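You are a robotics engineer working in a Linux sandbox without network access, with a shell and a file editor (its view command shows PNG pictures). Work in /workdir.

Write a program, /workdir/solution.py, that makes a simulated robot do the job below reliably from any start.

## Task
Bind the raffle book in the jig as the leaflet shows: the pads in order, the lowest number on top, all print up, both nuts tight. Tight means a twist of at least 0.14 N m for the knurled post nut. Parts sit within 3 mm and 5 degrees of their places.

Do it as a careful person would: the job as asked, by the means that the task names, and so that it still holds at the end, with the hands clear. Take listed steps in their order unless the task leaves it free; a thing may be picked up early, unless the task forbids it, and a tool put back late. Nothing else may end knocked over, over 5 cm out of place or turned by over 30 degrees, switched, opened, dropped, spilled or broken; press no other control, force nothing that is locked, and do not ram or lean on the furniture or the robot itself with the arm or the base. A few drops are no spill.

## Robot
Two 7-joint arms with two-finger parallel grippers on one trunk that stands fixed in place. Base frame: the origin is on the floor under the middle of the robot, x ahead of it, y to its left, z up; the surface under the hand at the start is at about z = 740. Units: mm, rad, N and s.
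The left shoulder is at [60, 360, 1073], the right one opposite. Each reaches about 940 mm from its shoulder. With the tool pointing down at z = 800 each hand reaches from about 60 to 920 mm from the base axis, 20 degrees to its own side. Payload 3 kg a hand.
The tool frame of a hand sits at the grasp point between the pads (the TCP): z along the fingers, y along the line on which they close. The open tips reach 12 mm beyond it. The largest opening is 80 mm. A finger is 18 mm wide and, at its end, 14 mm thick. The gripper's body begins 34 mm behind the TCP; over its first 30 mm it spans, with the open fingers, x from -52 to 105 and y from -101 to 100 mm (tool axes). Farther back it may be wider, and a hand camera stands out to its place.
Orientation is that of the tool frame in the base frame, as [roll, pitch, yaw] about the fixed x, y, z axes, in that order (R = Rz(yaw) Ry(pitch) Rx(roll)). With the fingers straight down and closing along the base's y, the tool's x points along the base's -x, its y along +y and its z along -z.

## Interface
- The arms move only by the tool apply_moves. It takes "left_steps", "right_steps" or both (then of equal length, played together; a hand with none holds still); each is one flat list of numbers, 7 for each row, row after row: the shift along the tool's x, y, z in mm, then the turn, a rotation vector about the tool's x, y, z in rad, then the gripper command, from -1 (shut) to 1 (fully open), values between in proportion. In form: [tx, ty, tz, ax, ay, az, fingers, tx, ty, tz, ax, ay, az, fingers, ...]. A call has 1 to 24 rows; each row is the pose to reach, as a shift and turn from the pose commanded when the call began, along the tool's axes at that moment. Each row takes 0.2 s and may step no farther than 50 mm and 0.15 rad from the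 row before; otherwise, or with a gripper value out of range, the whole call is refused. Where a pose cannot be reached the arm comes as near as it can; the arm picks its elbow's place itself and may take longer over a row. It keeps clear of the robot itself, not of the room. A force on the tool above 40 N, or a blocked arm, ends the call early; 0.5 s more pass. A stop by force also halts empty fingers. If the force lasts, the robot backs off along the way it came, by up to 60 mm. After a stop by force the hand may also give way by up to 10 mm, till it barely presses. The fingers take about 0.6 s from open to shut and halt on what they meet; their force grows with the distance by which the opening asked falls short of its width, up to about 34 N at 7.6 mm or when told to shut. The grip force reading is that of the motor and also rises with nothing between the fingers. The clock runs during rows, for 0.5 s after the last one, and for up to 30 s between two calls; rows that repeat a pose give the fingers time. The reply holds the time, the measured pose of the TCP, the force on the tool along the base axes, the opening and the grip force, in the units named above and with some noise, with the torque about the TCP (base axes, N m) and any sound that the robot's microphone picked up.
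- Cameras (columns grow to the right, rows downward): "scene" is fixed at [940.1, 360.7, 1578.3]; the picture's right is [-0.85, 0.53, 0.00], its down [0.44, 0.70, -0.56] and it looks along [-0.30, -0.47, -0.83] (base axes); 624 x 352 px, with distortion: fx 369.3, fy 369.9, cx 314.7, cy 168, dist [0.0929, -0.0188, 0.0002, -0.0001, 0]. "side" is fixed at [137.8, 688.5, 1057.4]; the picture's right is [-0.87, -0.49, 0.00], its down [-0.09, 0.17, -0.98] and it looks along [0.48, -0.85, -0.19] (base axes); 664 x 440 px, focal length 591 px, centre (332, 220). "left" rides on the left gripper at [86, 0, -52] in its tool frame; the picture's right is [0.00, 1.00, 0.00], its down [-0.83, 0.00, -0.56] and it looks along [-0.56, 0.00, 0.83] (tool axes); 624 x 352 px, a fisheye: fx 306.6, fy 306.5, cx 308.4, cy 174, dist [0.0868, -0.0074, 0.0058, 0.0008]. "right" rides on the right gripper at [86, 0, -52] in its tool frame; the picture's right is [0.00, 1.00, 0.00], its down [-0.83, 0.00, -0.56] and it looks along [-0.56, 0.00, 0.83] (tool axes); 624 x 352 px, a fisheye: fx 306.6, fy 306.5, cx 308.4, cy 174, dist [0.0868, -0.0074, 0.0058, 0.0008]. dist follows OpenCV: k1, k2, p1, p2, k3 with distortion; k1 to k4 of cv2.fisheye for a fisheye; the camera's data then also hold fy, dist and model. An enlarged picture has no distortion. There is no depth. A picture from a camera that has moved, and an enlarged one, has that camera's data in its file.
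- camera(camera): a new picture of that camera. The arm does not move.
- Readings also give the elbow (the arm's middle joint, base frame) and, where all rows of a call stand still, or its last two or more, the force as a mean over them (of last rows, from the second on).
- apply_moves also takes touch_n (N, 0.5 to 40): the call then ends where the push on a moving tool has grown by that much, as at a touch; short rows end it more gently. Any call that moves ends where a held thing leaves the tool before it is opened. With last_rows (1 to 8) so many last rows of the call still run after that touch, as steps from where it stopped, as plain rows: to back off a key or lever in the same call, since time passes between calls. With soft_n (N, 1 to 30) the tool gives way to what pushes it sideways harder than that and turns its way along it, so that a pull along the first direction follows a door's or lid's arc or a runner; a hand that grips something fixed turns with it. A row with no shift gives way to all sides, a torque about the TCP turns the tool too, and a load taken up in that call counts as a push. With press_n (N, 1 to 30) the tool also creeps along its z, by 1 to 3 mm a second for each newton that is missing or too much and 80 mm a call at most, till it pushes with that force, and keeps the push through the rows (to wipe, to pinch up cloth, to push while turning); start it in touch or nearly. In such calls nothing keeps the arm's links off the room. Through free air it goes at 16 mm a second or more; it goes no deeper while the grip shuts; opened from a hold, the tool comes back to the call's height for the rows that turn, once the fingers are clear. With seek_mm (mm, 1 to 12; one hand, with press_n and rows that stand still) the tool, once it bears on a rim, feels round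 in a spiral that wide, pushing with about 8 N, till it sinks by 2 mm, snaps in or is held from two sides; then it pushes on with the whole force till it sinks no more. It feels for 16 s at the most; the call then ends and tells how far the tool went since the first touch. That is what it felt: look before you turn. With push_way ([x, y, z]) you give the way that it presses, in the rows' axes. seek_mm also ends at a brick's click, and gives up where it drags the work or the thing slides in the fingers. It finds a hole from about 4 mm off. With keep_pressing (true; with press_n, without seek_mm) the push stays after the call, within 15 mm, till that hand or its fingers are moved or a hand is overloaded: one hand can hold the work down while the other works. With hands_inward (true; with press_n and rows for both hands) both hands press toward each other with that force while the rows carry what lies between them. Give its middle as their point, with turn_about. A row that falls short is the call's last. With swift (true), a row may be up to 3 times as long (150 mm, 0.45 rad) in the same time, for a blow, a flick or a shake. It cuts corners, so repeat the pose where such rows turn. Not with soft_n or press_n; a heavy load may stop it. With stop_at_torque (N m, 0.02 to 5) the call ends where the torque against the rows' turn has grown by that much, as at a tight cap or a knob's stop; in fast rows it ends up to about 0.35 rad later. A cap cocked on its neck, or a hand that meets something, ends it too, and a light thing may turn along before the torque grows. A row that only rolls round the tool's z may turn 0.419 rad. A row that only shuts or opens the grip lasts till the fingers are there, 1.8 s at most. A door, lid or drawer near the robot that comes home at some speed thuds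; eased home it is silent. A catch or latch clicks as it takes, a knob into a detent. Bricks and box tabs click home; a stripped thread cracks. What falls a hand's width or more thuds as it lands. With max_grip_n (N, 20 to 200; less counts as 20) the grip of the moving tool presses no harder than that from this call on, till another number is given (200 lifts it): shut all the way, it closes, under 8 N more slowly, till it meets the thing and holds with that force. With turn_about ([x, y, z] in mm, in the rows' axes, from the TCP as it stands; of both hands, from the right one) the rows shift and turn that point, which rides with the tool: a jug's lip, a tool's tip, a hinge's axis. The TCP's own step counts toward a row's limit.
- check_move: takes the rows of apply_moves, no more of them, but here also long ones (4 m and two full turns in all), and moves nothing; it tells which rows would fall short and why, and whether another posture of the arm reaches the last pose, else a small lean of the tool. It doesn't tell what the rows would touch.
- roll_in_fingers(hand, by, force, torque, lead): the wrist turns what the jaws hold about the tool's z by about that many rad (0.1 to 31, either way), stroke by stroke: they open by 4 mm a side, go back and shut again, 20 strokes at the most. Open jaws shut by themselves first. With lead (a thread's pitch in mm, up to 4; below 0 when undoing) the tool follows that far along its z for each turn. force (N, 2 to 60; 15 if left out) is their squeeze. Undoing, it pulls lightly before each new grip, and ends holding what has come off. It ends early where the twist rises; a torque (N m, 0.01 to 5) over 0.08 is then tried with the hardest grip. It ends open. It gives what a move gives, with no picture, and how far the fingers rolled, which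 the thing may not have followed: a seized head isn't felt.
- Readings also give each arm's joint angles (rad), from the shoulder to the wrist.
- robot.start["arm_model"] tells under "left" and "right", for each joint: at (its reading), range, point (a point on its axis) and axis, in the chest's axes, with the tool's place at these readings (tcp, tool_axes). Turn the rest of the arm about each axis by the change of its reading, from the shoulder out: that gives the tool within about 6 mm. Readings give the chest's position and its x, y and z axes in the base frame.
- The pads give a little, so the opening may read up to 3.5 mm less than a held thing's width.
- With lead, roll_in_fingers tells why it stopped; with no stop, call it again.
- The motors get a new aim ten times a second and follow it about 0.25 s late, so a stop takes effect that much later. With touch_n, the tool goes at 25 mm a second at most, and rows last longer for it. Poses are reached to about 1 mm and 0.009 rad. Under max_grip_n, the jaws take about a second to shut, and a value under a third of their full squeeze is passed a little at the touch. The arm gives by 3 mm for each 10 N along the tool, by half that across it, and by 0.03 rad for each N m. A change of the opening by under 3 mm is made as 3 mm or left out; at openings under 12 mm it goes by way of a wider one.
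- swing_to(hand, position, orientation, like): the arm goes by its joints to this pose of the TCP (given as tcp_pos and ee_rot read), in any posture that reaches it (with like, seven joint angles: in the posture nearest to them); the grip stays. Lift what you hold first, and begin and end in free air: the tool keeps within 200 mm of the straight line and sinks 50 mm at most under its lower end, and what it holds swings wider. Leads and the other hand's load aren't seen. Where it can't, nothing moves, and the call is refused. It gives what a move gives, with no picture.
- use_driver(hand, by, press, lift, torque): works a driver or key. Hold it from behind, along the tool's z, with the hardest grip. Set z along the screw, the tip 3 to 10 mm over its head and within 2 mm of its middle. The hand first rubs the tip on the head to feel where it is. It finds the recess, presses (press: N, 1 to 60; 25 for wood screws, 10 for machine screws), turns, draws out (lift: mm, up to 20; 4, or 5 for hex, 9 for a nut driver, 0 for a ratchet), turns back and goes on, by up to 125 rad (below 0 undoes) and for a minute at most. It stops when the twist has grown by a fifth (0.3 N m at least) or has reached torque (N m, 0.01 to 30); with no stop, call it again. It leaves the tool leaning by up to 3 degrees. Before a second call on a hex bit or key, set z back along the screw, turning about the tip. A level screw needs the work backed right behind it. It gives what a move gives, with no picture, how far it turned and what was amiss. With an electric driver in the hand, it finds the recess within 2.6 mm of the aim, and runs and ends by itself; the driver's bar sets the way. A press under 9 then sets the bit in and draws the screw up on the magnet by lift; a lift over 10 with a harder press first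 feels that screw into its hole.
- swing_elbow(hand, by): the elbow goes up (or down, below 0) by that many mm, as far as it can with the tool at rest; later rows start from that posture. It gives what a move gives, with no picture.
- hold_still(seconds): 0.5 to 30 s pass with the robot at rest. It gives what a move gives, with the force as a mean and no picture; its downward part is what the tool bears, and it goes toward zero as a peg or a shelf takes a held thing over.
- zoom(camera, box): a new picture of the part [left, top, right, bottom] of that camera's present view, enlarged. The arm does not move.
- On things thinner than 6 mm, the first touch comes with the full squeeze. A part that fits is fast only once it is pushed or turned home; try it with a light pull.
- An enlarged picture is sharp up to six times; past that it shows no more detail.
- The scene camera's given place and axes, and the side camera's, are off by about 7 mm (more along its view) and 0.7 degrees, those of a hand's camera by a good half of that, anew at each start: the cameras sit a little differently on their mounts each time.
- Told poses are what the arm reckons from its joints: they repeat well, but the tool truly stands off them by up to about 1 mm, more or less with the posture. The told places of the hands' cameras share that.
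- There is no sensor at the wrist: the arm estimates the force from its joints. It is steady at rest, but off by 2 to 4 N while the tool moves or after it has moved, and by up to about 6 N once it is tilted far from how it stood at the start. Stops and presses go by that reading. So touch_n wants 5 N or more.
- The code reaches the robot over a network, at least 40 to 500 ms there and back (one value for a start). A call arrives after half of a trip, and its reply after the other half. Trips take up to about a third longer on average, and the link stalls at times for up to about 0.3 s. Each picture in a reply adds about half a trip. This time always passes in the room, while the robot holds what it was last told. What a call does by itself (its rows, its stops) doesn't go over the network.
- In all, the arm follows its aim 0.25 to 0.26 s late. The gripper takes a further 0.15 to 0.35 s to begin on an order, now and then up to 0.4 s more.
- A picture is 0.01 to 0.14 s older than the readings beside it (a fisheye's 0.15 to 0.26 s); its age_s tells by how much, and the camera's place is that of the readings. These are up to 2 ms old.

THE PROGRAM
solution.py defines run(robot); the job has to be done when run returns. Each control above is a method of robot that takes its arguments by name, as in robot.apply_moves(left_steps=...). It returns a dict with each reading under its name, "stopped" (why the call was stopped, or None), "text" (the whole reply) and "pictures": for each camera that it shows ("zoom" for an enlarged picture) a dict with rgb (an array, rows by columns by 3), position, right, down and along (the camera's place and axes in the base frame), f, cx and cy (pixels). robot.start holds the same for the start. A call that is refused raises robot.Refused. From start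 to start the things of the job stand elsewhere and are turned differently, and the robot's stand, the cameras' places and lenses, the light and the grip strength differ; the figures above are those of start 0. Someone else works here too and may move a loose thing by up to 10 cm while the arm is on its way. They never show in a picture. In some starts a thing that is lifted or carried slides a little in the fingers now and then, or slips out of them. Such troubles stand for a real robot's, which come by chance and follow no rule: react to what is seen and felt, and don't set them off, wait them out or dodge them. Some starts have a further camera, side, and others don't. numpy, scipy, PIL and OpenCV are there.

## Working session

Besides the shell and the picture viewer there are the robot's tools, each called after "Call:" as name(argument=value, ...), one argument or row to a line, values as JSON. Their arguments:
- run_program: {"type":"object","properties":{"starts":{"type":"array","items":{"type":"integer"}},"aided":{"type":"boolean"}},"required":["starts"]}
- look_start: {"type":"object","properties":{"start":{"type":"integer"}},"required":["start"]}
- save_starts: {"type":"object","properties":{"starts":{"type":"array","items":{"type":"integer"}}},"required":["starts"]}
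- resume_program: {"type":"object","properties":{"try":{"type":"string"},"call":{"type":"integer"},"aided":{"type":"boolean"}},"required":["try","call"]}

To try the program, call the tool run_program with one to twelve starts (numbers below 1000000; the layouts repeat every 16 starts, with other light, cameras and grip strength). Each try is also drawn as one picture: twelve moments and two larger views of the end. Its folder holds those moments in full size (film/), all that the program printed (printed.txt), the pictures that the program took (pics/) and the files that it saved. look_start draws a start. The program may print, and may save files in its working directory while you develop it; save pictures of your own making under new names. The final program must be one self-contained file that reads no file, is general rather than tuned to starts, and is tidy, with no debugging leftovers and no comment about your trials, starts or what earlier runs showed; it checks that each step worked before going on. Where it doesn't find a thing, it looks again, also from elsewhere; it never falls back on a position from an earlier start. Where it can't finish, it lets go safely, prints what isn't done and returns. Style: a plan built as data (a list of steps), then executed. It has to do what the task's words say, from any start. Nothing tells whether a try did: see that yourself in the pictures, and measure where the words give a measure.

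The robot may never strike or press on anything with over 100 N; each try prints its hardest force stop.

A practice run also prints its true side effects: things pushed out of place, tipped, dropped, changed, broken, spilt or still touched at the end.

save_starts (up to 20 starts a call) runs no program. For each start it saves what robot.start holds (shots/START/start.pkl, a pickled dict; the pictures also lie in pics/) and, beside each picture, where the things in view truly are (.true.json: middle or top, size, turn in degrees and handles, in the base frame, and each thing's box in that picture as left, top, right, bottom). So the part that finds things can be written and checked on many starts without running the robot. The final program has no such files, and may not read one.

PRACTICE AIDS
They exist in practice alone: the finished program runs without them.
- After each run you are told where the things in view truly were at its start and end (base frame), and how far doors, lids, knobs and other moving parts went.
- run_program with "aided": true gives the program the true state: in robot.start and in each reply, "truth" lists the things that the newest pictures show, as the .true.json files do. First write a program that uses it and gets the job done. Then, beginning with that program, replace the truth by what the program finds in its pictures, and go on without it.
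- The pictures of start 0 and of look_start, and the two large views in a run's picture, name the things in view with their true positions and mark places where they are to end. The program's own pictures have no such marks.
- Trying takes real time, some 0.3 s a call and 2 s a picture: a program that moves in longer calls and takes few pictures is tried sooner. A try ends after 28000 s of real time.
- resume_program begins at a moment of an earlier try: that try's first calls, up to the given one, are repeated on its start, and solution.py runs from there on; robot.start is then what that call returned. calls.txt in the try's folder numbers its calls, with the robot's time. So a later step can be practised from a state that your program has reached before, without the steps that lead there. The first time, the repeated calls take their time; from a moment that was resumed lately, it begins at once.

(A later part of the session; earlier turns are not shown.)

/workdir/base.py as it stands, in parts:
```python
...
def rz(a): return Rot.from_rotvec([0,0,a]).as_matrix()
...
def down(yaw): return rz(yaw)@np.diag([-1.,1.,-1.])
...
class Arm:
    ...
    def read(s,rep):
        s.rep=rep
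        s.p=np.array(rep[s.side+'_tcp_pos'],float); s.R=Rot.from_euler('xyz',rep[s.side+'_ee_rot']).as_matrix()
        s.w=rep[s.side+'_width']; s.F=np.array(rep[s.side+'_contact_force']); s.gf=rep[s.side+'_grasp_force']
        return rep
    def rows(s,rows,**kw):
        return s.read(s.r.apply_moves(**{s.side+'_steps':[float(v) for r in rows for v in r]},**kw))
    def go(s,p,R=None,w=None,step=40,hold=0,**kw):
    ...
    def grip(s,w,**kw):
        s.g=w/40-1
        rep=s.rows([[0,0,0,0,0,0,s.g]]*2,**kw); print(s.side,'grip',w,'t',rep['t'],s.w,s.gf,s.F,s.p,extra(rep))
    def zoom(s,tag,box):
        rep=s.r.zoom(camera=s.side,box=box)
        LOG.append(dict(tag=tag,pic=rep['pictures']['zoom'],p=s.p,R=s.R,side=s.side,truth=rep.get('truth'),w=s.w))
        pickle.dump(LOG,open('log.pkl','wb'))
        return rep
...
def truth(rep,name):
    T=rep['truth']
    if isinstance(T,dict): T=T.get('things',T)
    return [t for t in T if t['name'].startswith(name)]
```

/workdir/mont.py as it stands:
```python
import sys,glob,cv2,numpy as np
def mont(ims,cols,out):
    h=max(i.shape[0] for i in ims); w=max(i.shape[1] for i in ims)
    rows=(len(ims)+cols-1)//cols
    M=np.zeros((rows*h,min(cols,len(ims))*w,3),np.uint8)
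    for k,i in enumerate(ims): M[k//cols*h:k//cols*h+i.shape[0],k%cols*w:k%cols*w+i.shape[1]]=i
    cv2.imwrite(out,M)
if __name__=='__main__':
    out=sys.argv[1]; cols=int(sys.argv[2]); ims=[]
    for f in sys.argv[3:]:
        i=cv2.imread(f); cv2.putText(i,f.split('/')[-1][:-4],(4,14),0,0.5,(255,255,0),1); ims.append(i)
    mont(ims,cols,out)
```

Call:
run_program(
  starts=[0],
  aided=true,
)

```text
start 0: the program ran to its end; ended at 64 s after 52 calls; force stops 0; side effects: none; picture: runs/005_start0/film.png
truly, at the start (base frame, mm): back board with posts middle [462.0, -140.0, 777.0], turned 177.0 degrees; orange ticket pad middle [520.0, -386.0, 756.0], turned -78.0 degrees; blue ticket pad middle [719.0, 139.0, 756.0], turned -113.0 degrees; green ticket pad middle [434.0, -402.0, 756.0], turned -78.0 degrees; pink ticket pad middle [638.0, 170.0, 756.0], turned -109.0 degrees; yellow ticket pad middle [605.0, -370.0, 756.0], turned -81.0 degrees; white ticket pad middle [801.0, 108.0, 756.0], turned -110.0 degrees; lettered cover board middle [690.0, -353.0, 754.0], turned -79.0 degrees; clamp strip middle [786.0, -100.0, 754.0], turned -88.0 degrees; knurled post nut middle [692.0, -114.0, 746.0], turned 129.0 degrees; knurled post nut middle [717.0, -21.0, 746.0], turned 77.0 degrees; pad rest middle [562.0, -378.0, 746.0], turned -79.0 degrees; pad rest middle [678.0, 155.0, 746.0], turned -111.0 degrees; strip rest middle [786.0, -100.0, 746.0], turned -88.0 degrees
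truly, at the end (base frame, mm): back board with posts middle [473.0, -137.0, 777.0], turned -178.0 degrees; orange ticket pad middle [604.0, -121.0, 756.0], turned -90.0 degrees; blue ticket pad middle [719.0, 139.0, 756.0], turned -113.0 degrees; green ticket pad middle [434.0, -402.0, 756.0], turned -78.0 degrees; pink ticket pad middle [638.0, 170.0, 756.0], turned -109.0 degrees; yellow ticket pad middle [605.0, -370.0, 756.0], turned -81.0 degrees; white ticket pad middle [801.0, 108.0, 756.0], turned -110.0 degrees; lettered cover board middle [690.0, -353.0, 754.0], turned -79.0 degrees; clamp strip middle [786.0, -100.0, 754.0], turned -88.0 degrees; knurled post nut middle [692.0, -114.0, 746.0], turned 129.0 degrees; knurled post nut middle [717.0, -21.0, 746.0], turned 77.0 degrees; strip rest middle [786.0, -100.0, 746.0], turned -88.0 degrees; pad rest middle [562.0, -378.0, 746.0], turned -79.0 degrees; pad rest middle [678.0, 155.0, 746.0], turned -111.0 degrees; leaflet middle [974.0, -120.0, 873.0], turned -90.0 degrees
 -0.1] w 68.1 0.0  
right t 37.1 to [ 521.66 -393.83  814.7 ] err [-0.16 -0.07 -0.4 ] [ 7.03 -4.23 -1.66] F [-1.   1.5 -0.9] w 68.1 0.0  
right t 38.8 to [ 521.66 -393.83  814.7 ] err [-0.86 -0.57 -0.6 ] [-2.29  1.14 -1.64] F [-1.   1.3 -0.6] w 68.1 0.2  
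right t 39.6 to [ 521.66 -393.83  814.7 ] err [ 0.44 -0.17  0.6 ] [-2.29  1.14 -1.64] F [-1.5  2.4 -0.1] w 68.1 0.1  
right t 41.3 to [ 521.66 -393.83  764.7 ] err [-0.16  1.13 -0.5 ] [ 0.13 -0.58  7.36] F [0.1 0.9 2.8] w 68.1 0.0  
right t 42.2 to [ 521.66 -393.83  764.7 ] err [ 0.04 -0.57  0.3 ] [ 0.08 -0.4  -1.64] F [1.2 0.6 1.6] w 68.1 0.0  
right t 43.1 to [ 521.66 -393.83  764.7 ] err [ 0.04 -0.77  0.1 ] [-2.29  1.14 -1.64] F [1.1 0.1 1.5] w 68.1 0.0  
right t 43.9 to [ 521.66 -393.83  764.7 ] err [-0.46  0.63  0.1 ] [-1.87 -0.81 -1.64] F [1.1 0.  0. ] w 68.1 0.1  
right grip 0 t 45.9 54.0 34.4 [1.  0.1 0.1] [ 521.3 -393.2  764.8] 
right t 48.4 to [ 521.66 -393.83  854.7 ] err [ 0.34 -0.47 -0.2 ] [-2.29  1.14 -1.64] F [2.2 0.  1. ] w 54.0 33.7  
[{'name': 'orange ticket pad', 'centre': [520.0, -387.0, 845.0], 'size': [150.0, 55.0, 8.0], 'yaw': -78.0, 'tilt': 0, 'foot_top_z': [841.0, 849.0]}]
right t 50.7 to [ 604.4 -128.3  853.7] err [-1.4  1.1  1.7] [ 9.01 -3.56  6.78] F [ 1.5 -0.2 -1.6] w 54.0 33.9  
right t 51.5 to [ 604.4 -128.3  843.7] err [ 0.5 -0.7  0.2] [ 3.    1.59 -0.2 ] F [ 0.  -0.4  0.8] w 54.0 33.3  
right t 52.4 to [ 604.4 -128.3  843.7] err [-0.5  0.4  0.1] [-7.   -1.59 -0.2 ] F [-0.3  2.3  0.6] w 54.0 33.5  
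right t 53.2 to [ 604.4 -128.3  843.7] err [ 0.1 -0.6  0. ] [-3.    0.41 -1.2 ] F [0.8 1.3 0.9] w 54.0 34.1  
[{'name': 'orange ticket pad', 'centre': [604.0, -121.0, 835.0], 'size': [150.0, 55.0, 8.0], 'yaw': -90.0, 'tilt': 0, 'foot_top_z': [831.0, 839.0]}]
right t 55.4 to [ 604.4 -128.3  826.7] err [ 0.5 -0.2  0. ] [ 7.    3.58 -2.19] F [1.8 0.5 1. ] w 54.0 34.5  
[{'name': 'orange ticket pad', 'centre': [605.0, -121.0, 818.0], 'size': [150.0, 55.0, 8.0], 'yaw': -90.0, 'tilt': 0, 'foot_top_z': [813.0, 822.0]}]
right t 59.5 to [ 604.4 -128.3  765.7] err [0.1 0.3 0.4] [-3.   -1.59 -0.2 ] F [0.1 1.3 1.7] w 54.0 34.2  
[ 604.5 -128.2  766.1] [0.5 1.3 1.1]
right grip 66 t 62.5 66.2 0.1 [-0.4  0.8  1. ] [ 604.5 -128.2  766.1] 
right t 63.7 to [ 604.4 -128.3  868.7] err [-0.6  0.5 -0.5] [-2.   -1.59 -0.2 ] F [-0.4  1.  -0.8] w 66.2 0.0  
[{'name': 'orange ticket pad', 'centre': [604.0, -121.0, 756.0], 'size': [150.0, 55.0, 8.0], 'yaw': -90.0, 'tilt': 0, 'foot_top_z': [752.0, 760.0]}]
```

```bash
cd /workdir; D=$(ls -d runs/* | tail -1); cat $D/printed.txt; python3 mont.py v/a.png 4 $D/pics/*zoom.png
```

```text
[{'name': 'back board with posts', 'centre': [462.0, -140.0, 777.0], 'size': [152.0, 56.0, 74.0], 'yaw': 177.0, 'tilt': 0, 'foot_top_z': [740.0, 814.0]}, {'name': 'orange ticket pad', 'centre': [520.0, -386.0, 756.0], 'size': [150.0, 55.0, 8.0], 'yaw': -78.0, 'tilt': 0, 'foot_top_z': [752.0, 760.0]}, {'name': 'blue ticket pad', 'centre': [719.0, 139.0, 756.0], 'size': [150.0, 55.0, 8.0], 'yaw': -113.0, 'tilt': 0, 'foot_top_z': [752.0, 760.0]}, {'name': 'green ticket pad', 'centre': [434.0, -402.0, 756.0], 'size': [150.0, 55.0, 8.0], 'yaw': -78.0, 'tilt': 0, 'foot_top_z': [752.0, 760.0]}, {'nam
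right t 4.7 to [ 410.32 -155.37  860.  ] err [ 0.58 -0.03 -0.1 ] [-3.19 -3.43 -3.43] F [0.1 0.1 0.8] w 29.6 0.2  
right t 5.6 to [ 410.32 -155.37  860.  ] err [-0.32  0.67  0.3 ] [ 2.29  5.48 -0.43] F [ 0.3  1.6 -0.9] w 29.6 0.2  
right t 6.4 to [ 410.32 -155.37  860.  ] err [0.68 0.07 0.3 ] [-3.08 -1.43  0.57] F [ 0.   1.1 -1.3] w 29.6 0.0  
right t 7.3 to [ 410.32 -155.37  860.  ] err [-1.02 -0.03  0.3 ] [-2.08 -1.49  0.57] F [-0.7  0.6 -0.5] w 29.6 0.1  
right t 9.2 to [ 410.32 -155.37  800.  ] err [ 0.28  0.27 -1.1 ] [4.03 0.39 1.56] F [ 0.1 -0.1  1.4] w 29.6 0.0  
right t 10.1 to [ 410.32 -155.37  800.  ] err [ 0.08 -0.03  0.1 ] [5.02 0.33 1.57] F [0.  0.3 0.6] w 29.6 0.1  
right t 10.9 to [ 410.32 -155.37  800.  ] err [0.18 0.27 0.1 ] [-1.76  4.69  1.56] F [-0.4  0.7  0.7] w 29.6 0.0  
right t 11.8 to [ 410.32 -155.37  800.  ] err [-0.22 -0.13  0.  ] [-0.39 -7.58  1.56] F [-0.3  1.8  1.6] w 29.6 0.1  
right grip 0 t 13.2 4.8 34.0 [-0.5  1.9  1.7] [ 410.1 -155.6  799.9] 
right t 15.4 to [ 410.32 -155.37  860.  ] err [-0.42 -0.03  0.4 ] [-1.09 -1.53 -7.44] F [ 0.3 -0.6 -0.8] w 4.8 34.1  
[{'name': 'back board with posts', 'centre': [461.0, -141.0, 837.0], 'size': [152.0, 56.0, 74.0], 'yaw': 176.0, 'tilt': 0, 'foot_top_z': [800.0, 875.0]}]
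right t 17.1 to [ 621.9 -170.3  862. ] err [-170.6   12.7   -1.8] [    0.51    -0.39 -1305.59] F [-0.9  1.9 -0.3] w 0.0 25.9 stopped in row 3 (right hand): the held thing left the tool; the commanded pose is now the measured one stopped in row 3 (right hand): the held thing left the tool; the commanded pose is now the measured one
right t 20.2 to [ 621.9 -170.3  826. ] err [ 0.5 -0.5 -0.3] [-1.59  2.   -1.59] F [1.4 0.7 0.6] w 0.0 26.3  
right t 21.1 to [ 621.9 -170.3  826. ] err [-0.6 -0.  -0.3] [-1.59  2.   -1.59] F [1.3 0.4 0.3] w 0.0 26.2  
right t 21.9 to [ 621.9 -170.3  826. ] err [0.1 0.8 0.9] [ 5.6  -2.98  6.6 ] F [ 0.6  2.2 -0.6] w 0.0 26.5  
right t 22.8 to [ 621.9 -170.3  826. ] err [ 0.3 -0.5 -0.1] [-1.59  2.   -1.59] F [ 0.   0.8 -0.5] w 0.0 26.1  
[{'name': 'back board with posts', 'centre': [473.0, -137.0, 777.0], 'size': [152.0, 56.0, 74.0], 'yaw': -178.0, 'tilt': 0, 'foot_top_z': [740.0, 814.0]}]
[{'name': 'back board with posts', 'centre': [473.0, -137.0, 777.0], 'size': [152.0, 56.0, 74.0], 'yaw': -178.0, 'tilt': 0, 'foot_top_z': [740.0, 814.0]}]
right t 25.1 to [ 621.9 -170.3  809. ] err [-0.4  0.1 -0.7] [-1.59  2.   -1.59] F [0.3 0.2 0.3] w 0.0 25.9  
[ 621.6 -170.2  808.3] [0.3 0.2 0.6]
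right grip 30 t 27.9 30.0 0.0 [0.3 0.2 0.4] [ 621.6 -170.3  808.3] 
right t 28.9 to [ 621.9 -170.3  872. ] err [-0.5  0.1  0. ] [ 0.59 -2.   -1.59] F [0.6 0.8 0.4] w 30.0 0.1  
right t 32.0 to [ 604.4  -117.58  917.4 ] err [-0.2  -0.82  0.6 ] [ 0.01 -3.43  5.65] F [0.4 0.9 0. ] w 79.9 0.0  
[{'name': 'back board with posts', 'centre': [473.0, -137.0, 777.0], 'size': [152.0, 56.0, 74.0], 'yaw': -178.0, 'tilt': 0, 'foot_top_z': [740.0, 814.0]}]
right t 35.2 to [ 521.66 -393.83  864.7 ] err [-0.66  1.33 -0.4 ] [-2.29  1.14 -1.64] F [1.4 1.  0.2] w 68.1 0.2  
right t 36.3 to [ 521.66 -393.83  814.7 ] err [0.44 0.33 0.7 ] [-2.04 -0.02 -1.64] F [-0.3  1.1 -0.1] w 68.1 0.0  
right t 37.1 to [ 521.66 -393.83  814.7 ] err [-0.16 -0.07 -0.4 ] [ 7.03 -4.23 -1.66] F [-1.   1.5 -0.9] w 68.1 0.0  
right t 38.8 to [ 521.66 -393.83  814.7 ] err [-0.86 -0.57 -0.6 ] [-2.29  1.14 -1.64] F [-1.   1.3 -0.6] w 68.1 0.2  
right t 39.6 to [ 521.66 -393.83  814.7 ] err [ 0.44 -0.17  0.6 ] [-2.29  1.14 -1.64] F [-1.5  2.4 -0.1] w 68.1 0.1  
right t 41.3 to [ 521.66 -393.83  764.7 ] err [-0.16  1.13 -0.5 ] [ 0.13 -0.58  7.36] F [0.1 0.9 2.8] w 68.1 0.0  
right t 42.2 to [ 521.66 -393.83  764.7 ] err [ 0.04 -0.57  0.3 ] [ 0.08 -0.4  -1.64] F [1.2 0.6 1.6] w 68.1 0.0  
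right t 43.1 to [ 521.66 -393.83  764.7 ] err [ 0.04 -0.77  0.1 ] [-2.29  1.14 -1.64] F [1.1 0.1 1.5] w 68.1 0.0  
right t 43.9 to [ 521.66 -393.83  764.7 ] err [-0.46  0.63  0.1 ] [-1.87 -0.81 -1.64] F [1.1 0.  0. ] w 68.1 0.1  
right grip 0 t 45.9 54.0 34.4 [1.  0.1 0.1] [ 521.3 -393.2  764.8] 
right t 48.4 to [ 521.66 -393.83  854.7 ] err [ 0.34 -0.47 -0.2 ] [-2.29  1.14 -1.64] F [2.2 0.  1. ] w 54.0 33.7  
[{'name': 'orange ticket pad', 'centre': [520.0, -387.0, 845.0], 'size': [150.0, 55.0, 8.0], 'yaw': -78.0, 'tilt': 0, 'foot_top_z': [841.0, 849.0]}]
right t 50.7 to [ 604.4 -128.3  853.7] err [-1.4  1.1  1.7] [ 9.01 -3.56  6.78] F [ 1.5 -0.2 -1.6] w 54.0 33.9  
right t 51.5 to [ 604.4 -128.3  843.7] err [ 0.5 -0.7  0.2] [ 3.    1.59 -0.2 ] F [ 0.  -0.4  0.8] w 54.0 33.3  
right t 52.4 to [ 604.4 -128.3  843.7] err [-0.5  0.4  0.1] [-7.   -1.59 -0.2 ] F [-0.3  2.3  0.6] w 54.0 33.5  
right t 53.2 to [ 604.4 -128.3  843.7] err [ 0.1 -0.6  0. ] [-3.    0.41 -1.2 ] F [0.8 1.3 0.9] w 54.0 34.1  
[{'name': 'orange ticket pad', 'centre': [604.0, -121.0, 835.0], 'size': [150.0, 55.0, 8.0], 'yaw': -90.0, 'tilt': 0, 'foot_top_z': [831.0, 839.0]}]
right t 55.4 to [ 604.4 -128.3  826.7] err [ 0.5 -0.2  0. ] [ 7.    3.58 -2.19] F [1.8 0.5 1. ] w 54.0 34.5  
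[{'name': 'orange ticket pad', 'centre': [605.0, -121.0, 818.0], 'size': [150.0, 55.0, 8.0], 'yaw': -90.0, 'tilt': 0, 'foot_top_z': [813.0, 822.0]}]
right t 59.5 to [ 604.4 -128.3  765.7] err [0.1 0.3 0.4] [-3.   -1.59 -0.2 ] F [0.1 1.3 1.7] w 54.0 34.2  
[ 604.5 -128.2  766.1] [0.5 1.3 1.1]
right grip 66 t 62.5 66.2 0.1 [-0.4  0.8  1. ] [ 604.5 -128.2  766.1] 
right t 63.7 to [ 604.4 -128.3  868.7] err [-0.6  0.5 -0.5] [-2.   -1.59 -0.2 ] F [-0.4  1.  -0.8] w 66.2 0.0  
[{'name': 'orange ticket pad', 'centre': [604.0, -121.0, 756.0], 'size': [150.0, 55.0, 8.0], 'yaw': -90.0, 'tilt': 0, 'foot_top_z': [752.0, 760.0]}]
```

View /workdir/v/a.png

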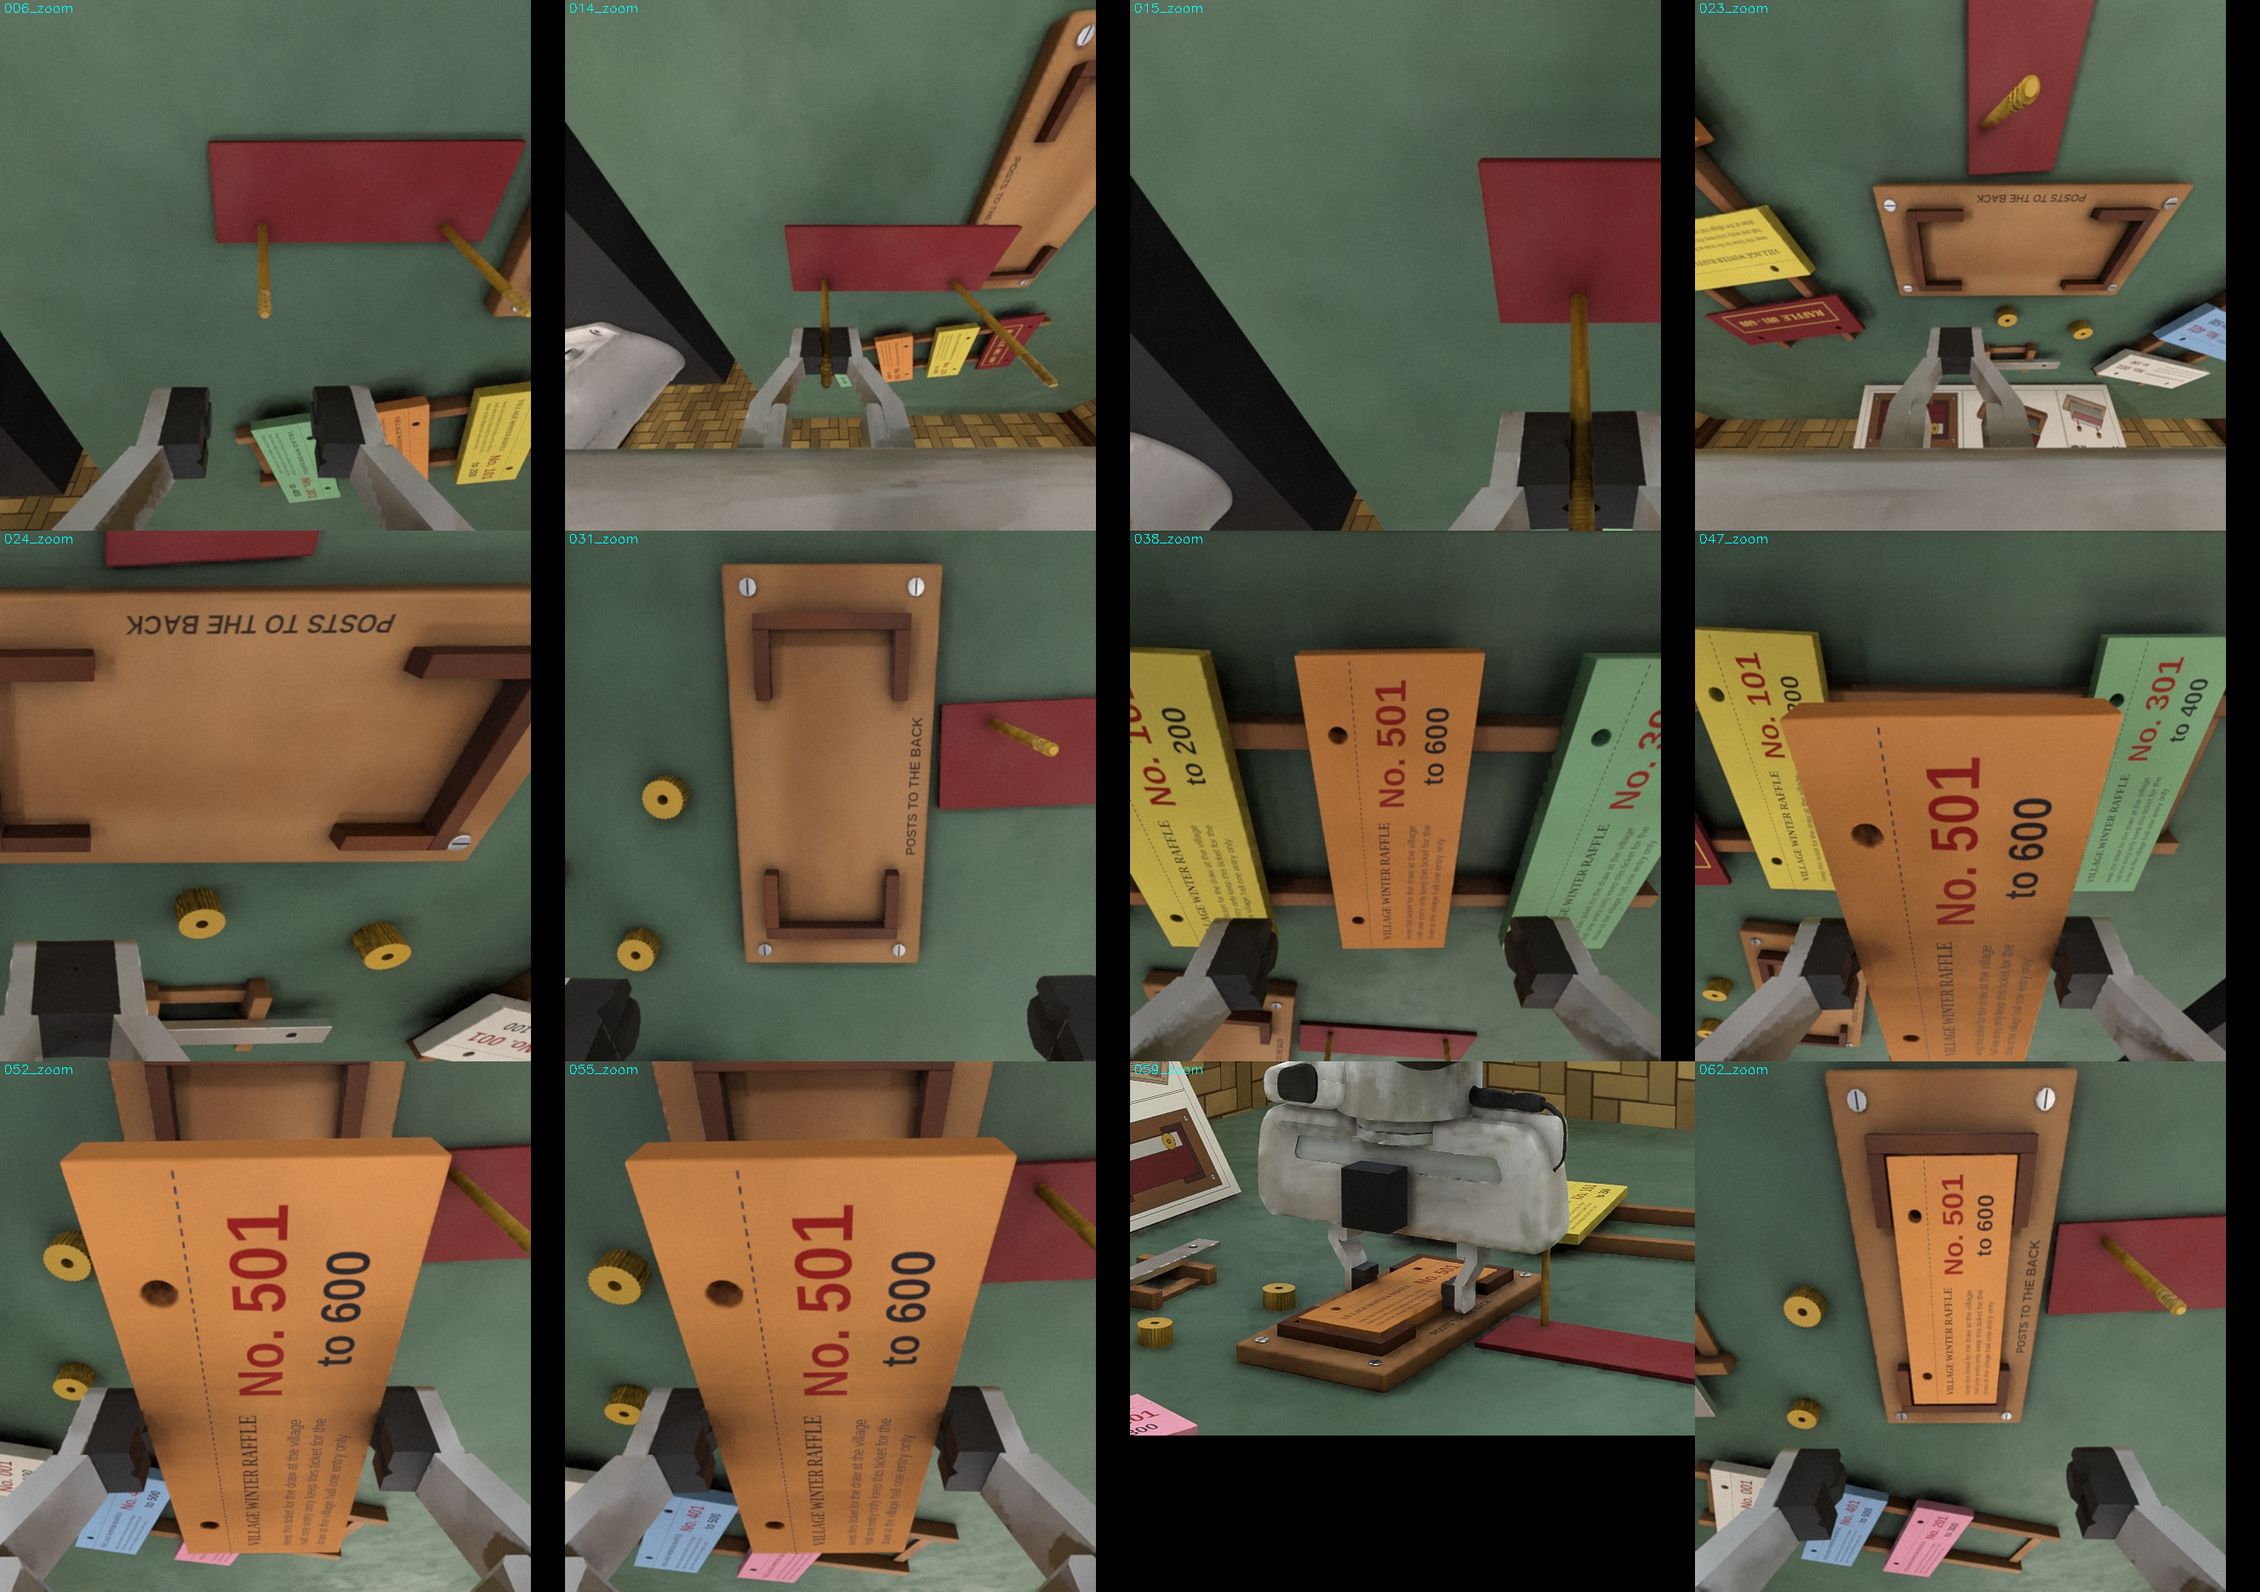

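```bash
cd /workdir; cat base.py > solution.py; cat >> solution.py <<'EOF'
def run(robot):
    R=Arm(robot,'right')
    R.go([604.4,-128.3,900],down(1.5)); R.go([604.4,-128.3,900],down(1.5))
    def show(tag): print(tag,R.p,R.rep['right_ee_rot'],R.rep['right_joint angles'])
    for i in range(3): R.rows([[0,0,0,0,0,0,1]]); show('zero')
    for ax in range(3):
        for i in range(9):
            r=[0,0,0,0,0,0,1]; r[ax]=0.25; R.rows([r]); show('t%d'%ax)
    for ax in range(3,6):
        for i in range(9):
            r=[0,0,0,0,0,0,1]; r[ax]=0.002; R.rows([r]); show('r%d'%ax)
    for i in range(8): R.rows([[0,0,3,0,0,0,1]]); show('z3')
    for i in range(4): R.rows([[0,0,-2,0,0,0,1],[0,0,-4,0,0,0,1]],touch_n=6); show('z-4 touch')
    for i in range(2): R.read(robot.hold_still(seconds=1)); show('still')
    R.go([604.4,-128.3,900],down(0.5))
    for n in range(3):
        rep=R.zoom('x',[0,0,624,352]); t=truth(rep,'back')
        if not t: t=truth(robot.camera(camera='scene'),'back')
        t=t[0]; print(t)
        yb=math.radians(t['yaw']); B=np.array([*t['centre'][:2],740])
        post=B+rz(yb)@[50,17.5,60]
        yaw=(yb-math.pi*1.5+math.pi)%(2*math.pi)-math.pi
        Rg=down(yaw)
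        R.go(post+[0,0,60],Rg,w=30); R.go(post+[0,0,30],Rg); R.go(post,Rg,step=15)
        R.grip(0)
        R.go(post+[0,0,60],Rg,step=15,hold=3)
        rep=R.go([621.9,-170.3,862],down(0))
        if not rep['stopped']:
            print(truth(R.zoom('x',[0,0,624,352]),'back'))
            rep=R.go([410,-155,862],down(-1.6))
        if not rep['stopped']:
            R.go([410,-155,797],down(-1.6),step=8,touch_n=6)
        R.grip(30); R.go(R.p+[0,0,80])
EOF
```

```text
(no output)
```

Call:
run_program(
  starts=[0],
  aided=true,
)

```text
start 0: the program ran to its end; ended at 124 s after 107 calls; force stops 0; side effects: none; picture: runs/006_start0/film.png
truly, at the start (base frame, mm): back board with posts middle [462.0, -140.0, 777.0], turned 177.0 degrees; orange ticket pad middle [520.0, -386.0, 756.0], turned -78.0 degrees; blue ticket pad middle [719.0, 139.0, 756.0], turned -113.0 degrees; green ticket pad middle [434.0, -402.0, 756.0], turned -78.0 degrees; pink ticket pad middle [638.0, 170.0, 756.0], turned -109.0 degrees; yellow ticket pad middle [605.0, -370.0, 756.0], turned -81.0 degrees; white ticket pad middle [801.0, 108.0, 756.0], turned -110.0 degrees; lettered cover board middle [690.0, -353.0, 754.0], turned -79.0 degrees; clamp strip middle [786.0, -100.0, 754.0], turned -88.0 degrees; knurled post nut middle [692.0, -114.0, 746.0], turned 129.0 degrees; knurled post nut middle [717.0, -21.0, 746.0], turned 77.0 degrees; pad rest middle [562.0, -378.0, 746.0], turned -79.0 degrees; pad rest middle [678.0, 155.0, 746.0], turned -111.0 degrees; strip rest middle [786.0, -100.0, 746.0], turned -88.0 degrees
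truly, at the end (base frame, mm): back board with posts middle [461.0, -138.0, 777.0], turned 178.0 degrees; orange ticket pad middle [520.0, -386.0, 756.0], turned -78.0 degrees; blue ticket pad middle [719.0, 139.0, 756.0], turned -113.0 degrees; green ticket pad middle [434.0, -402.0, 756.0], turned -78.0 degrees; pink ticket pad middle [638.0, 170.0, 756.0], turned -109.0 degrees; yellow ticket pad middle [605.0, -370.0, 756.0], turned -81.0 degrees; white ticket pad middle [801.0, 108.0, 756.0], turned -110.0 degrees; lettered cover board middle [690.0, -353.0, 754.0], turned -79.0 degrees; clamp strip middle [786.0, -100.0, 754.0], turned -88.0 degrees; knurled post nut middle [692.0, -114.0, 746.0], turned 129.0 degrees; knurled post nut middle [717.0, -21.0, 746.0], turned 77.0 degrees; pad rest middle [562.0, -378.0, 746.0], turned -79.0 degrees; pad rest middle [678.0, 155.0, 746.0], turned -111.0 degrees; strip rest middle [786.0, -100.0, 746.0], turned -88.0 degrees
5 4.8 34.0 [ 1.8  0.7 -0.2] [ 571.3 -167.8  800.1] 
right t 93.7 to [ 571.57 -167.86  860.  ] err [ 0.33 -0.24 -0.1 ] [7.09 2.45 8.82] F [ 1.4 -0.1  0.7] w 4.8 33.9  
right t 95.0 to [ 621.9 -170.3  862. ] err [ 0.  -1.1  0.3] [-1.6 -4.  -5.6] F [0.3 0.6 0. ] w 4.8 33.9  
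[{'name': 'back board with posts', 'centre': [605.0, -121.0, 859.0], 'size': [152.0, 56.0, 74.0], 'yaw': -90.0, 'tilt': 1, 'foot_top_z': [821.0, 897.0]}]
right t 98.3 to [ 410. -155.  862.] err [0.1 0.4 0.5] [2.04 1.54 1.41] F [ 0.9 -0.1 -1.3] w 4.8 34.7  
right t 101.6 to [ 410. -155.  797.] err [-0.2  0.1 -0.2] [2.04 1.54 3.41] F [-1.1 -0.5 -1. ] w 4.8 33.9  
right grip 30 t 103.0 30.0 0.1 [-1.  -0.3 -0.4] [ 409.7 -154.8  797. ] 
right t 104.1 to [ 409.7 -154.8  877. ] err [-0.4  1.   0.4] [ 1.   -0.03  0.  ] F [0.5 0.  1.1] w 30.0 0.0  
{'name': 'back board with posts', 'centre': [460.0, -140.0, 777.0], 'size': [152.0, 56.0, 74.0], 'yaw': 178.0, 'tilt': 0, 'foot_top_z': [740.0, 814.0]}
right t 105.2 to [ 409.42 -155.74  860.  ] err [ 0.68 -0.46 -0.1 ] [-3.12 -3.49  0.12] F [ 2.1 -0.3  0.2] w 30.0 0.0  
right t 106.2 to [ 409.42 -155.74  830.  ] err [ 0.48 -0.66 -0.1 ] [-1.86  3.67 -8.89] F [ 0.2  1.1 -0.2] w 30.0 0.2  
right t 107.2 to [ 409.42 -155.74  800.  ] err [-0.82 -0.36 -0.1 ] [-1.94  1.66  0.11] F [1.2 0.6 0. ] w 30.0 0.0  
right grip 0 t 108.7 4.8 34.5 [1.5 0.7 0.2] [ 408.4 -156.   799.9] 
right t 110.9 to [ 409.42 -155.74  860.  ] err [ 0.28  0.34 -0.1 ] [-1.87  3.66  0.11] F [-0.9  0.  -1.6] w 4.8 34.0  
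right t 114.0 to [ 621.9 -170.3  862. ] err [-0.3  1.   1.1] [ 5.62 -6.98  7.61] F [ 1.   0.4 -0.6] w 4.8 34.2  
[{'name': 'back board with posts', 'centre': [604.0, -119.0, 840.0], 'size': [152.0, 56.0, 74.0], 'yaw': -90.0, 'tilt': 0, 'foot_top_z': [803.0, 878.0]}]
right t 117.3 to [ 410. -155.  862.] err [-0.3  0.4  0.5] [-3.05 -1.5  -3.59] F [-1.3  0.1  1. ] w 4.8 33.4  
right t 120.8 to [ 410. -155.  797.] err [0.9 1.  2.9] [-2.02 -0.53 -1.59] F [-0.5 -0.2  0.4] w 4.8 34.0 stopped in row 9 (right hand): the force on the tool changed by as much as was asked; the commanded pose now lies on the row's line, as far along as the tool got stopped in row 9 (right hand): the force on the tool changed by as much as was asked; the commanded pose now lies on the row's line, as far along as the tool got
right grip 30 t 122.3 30.0 0.1 [-0.6 -0.3 -0.1] [ 410.9 -154.   799.9] 
right t 123.5 to [ 410.9 -154.   879.9] err [-0.4 -1.1  0.1] [ 2.   -0.06  0.  ] F [0.5 0.4 1.9] w 30.0 0.1
```

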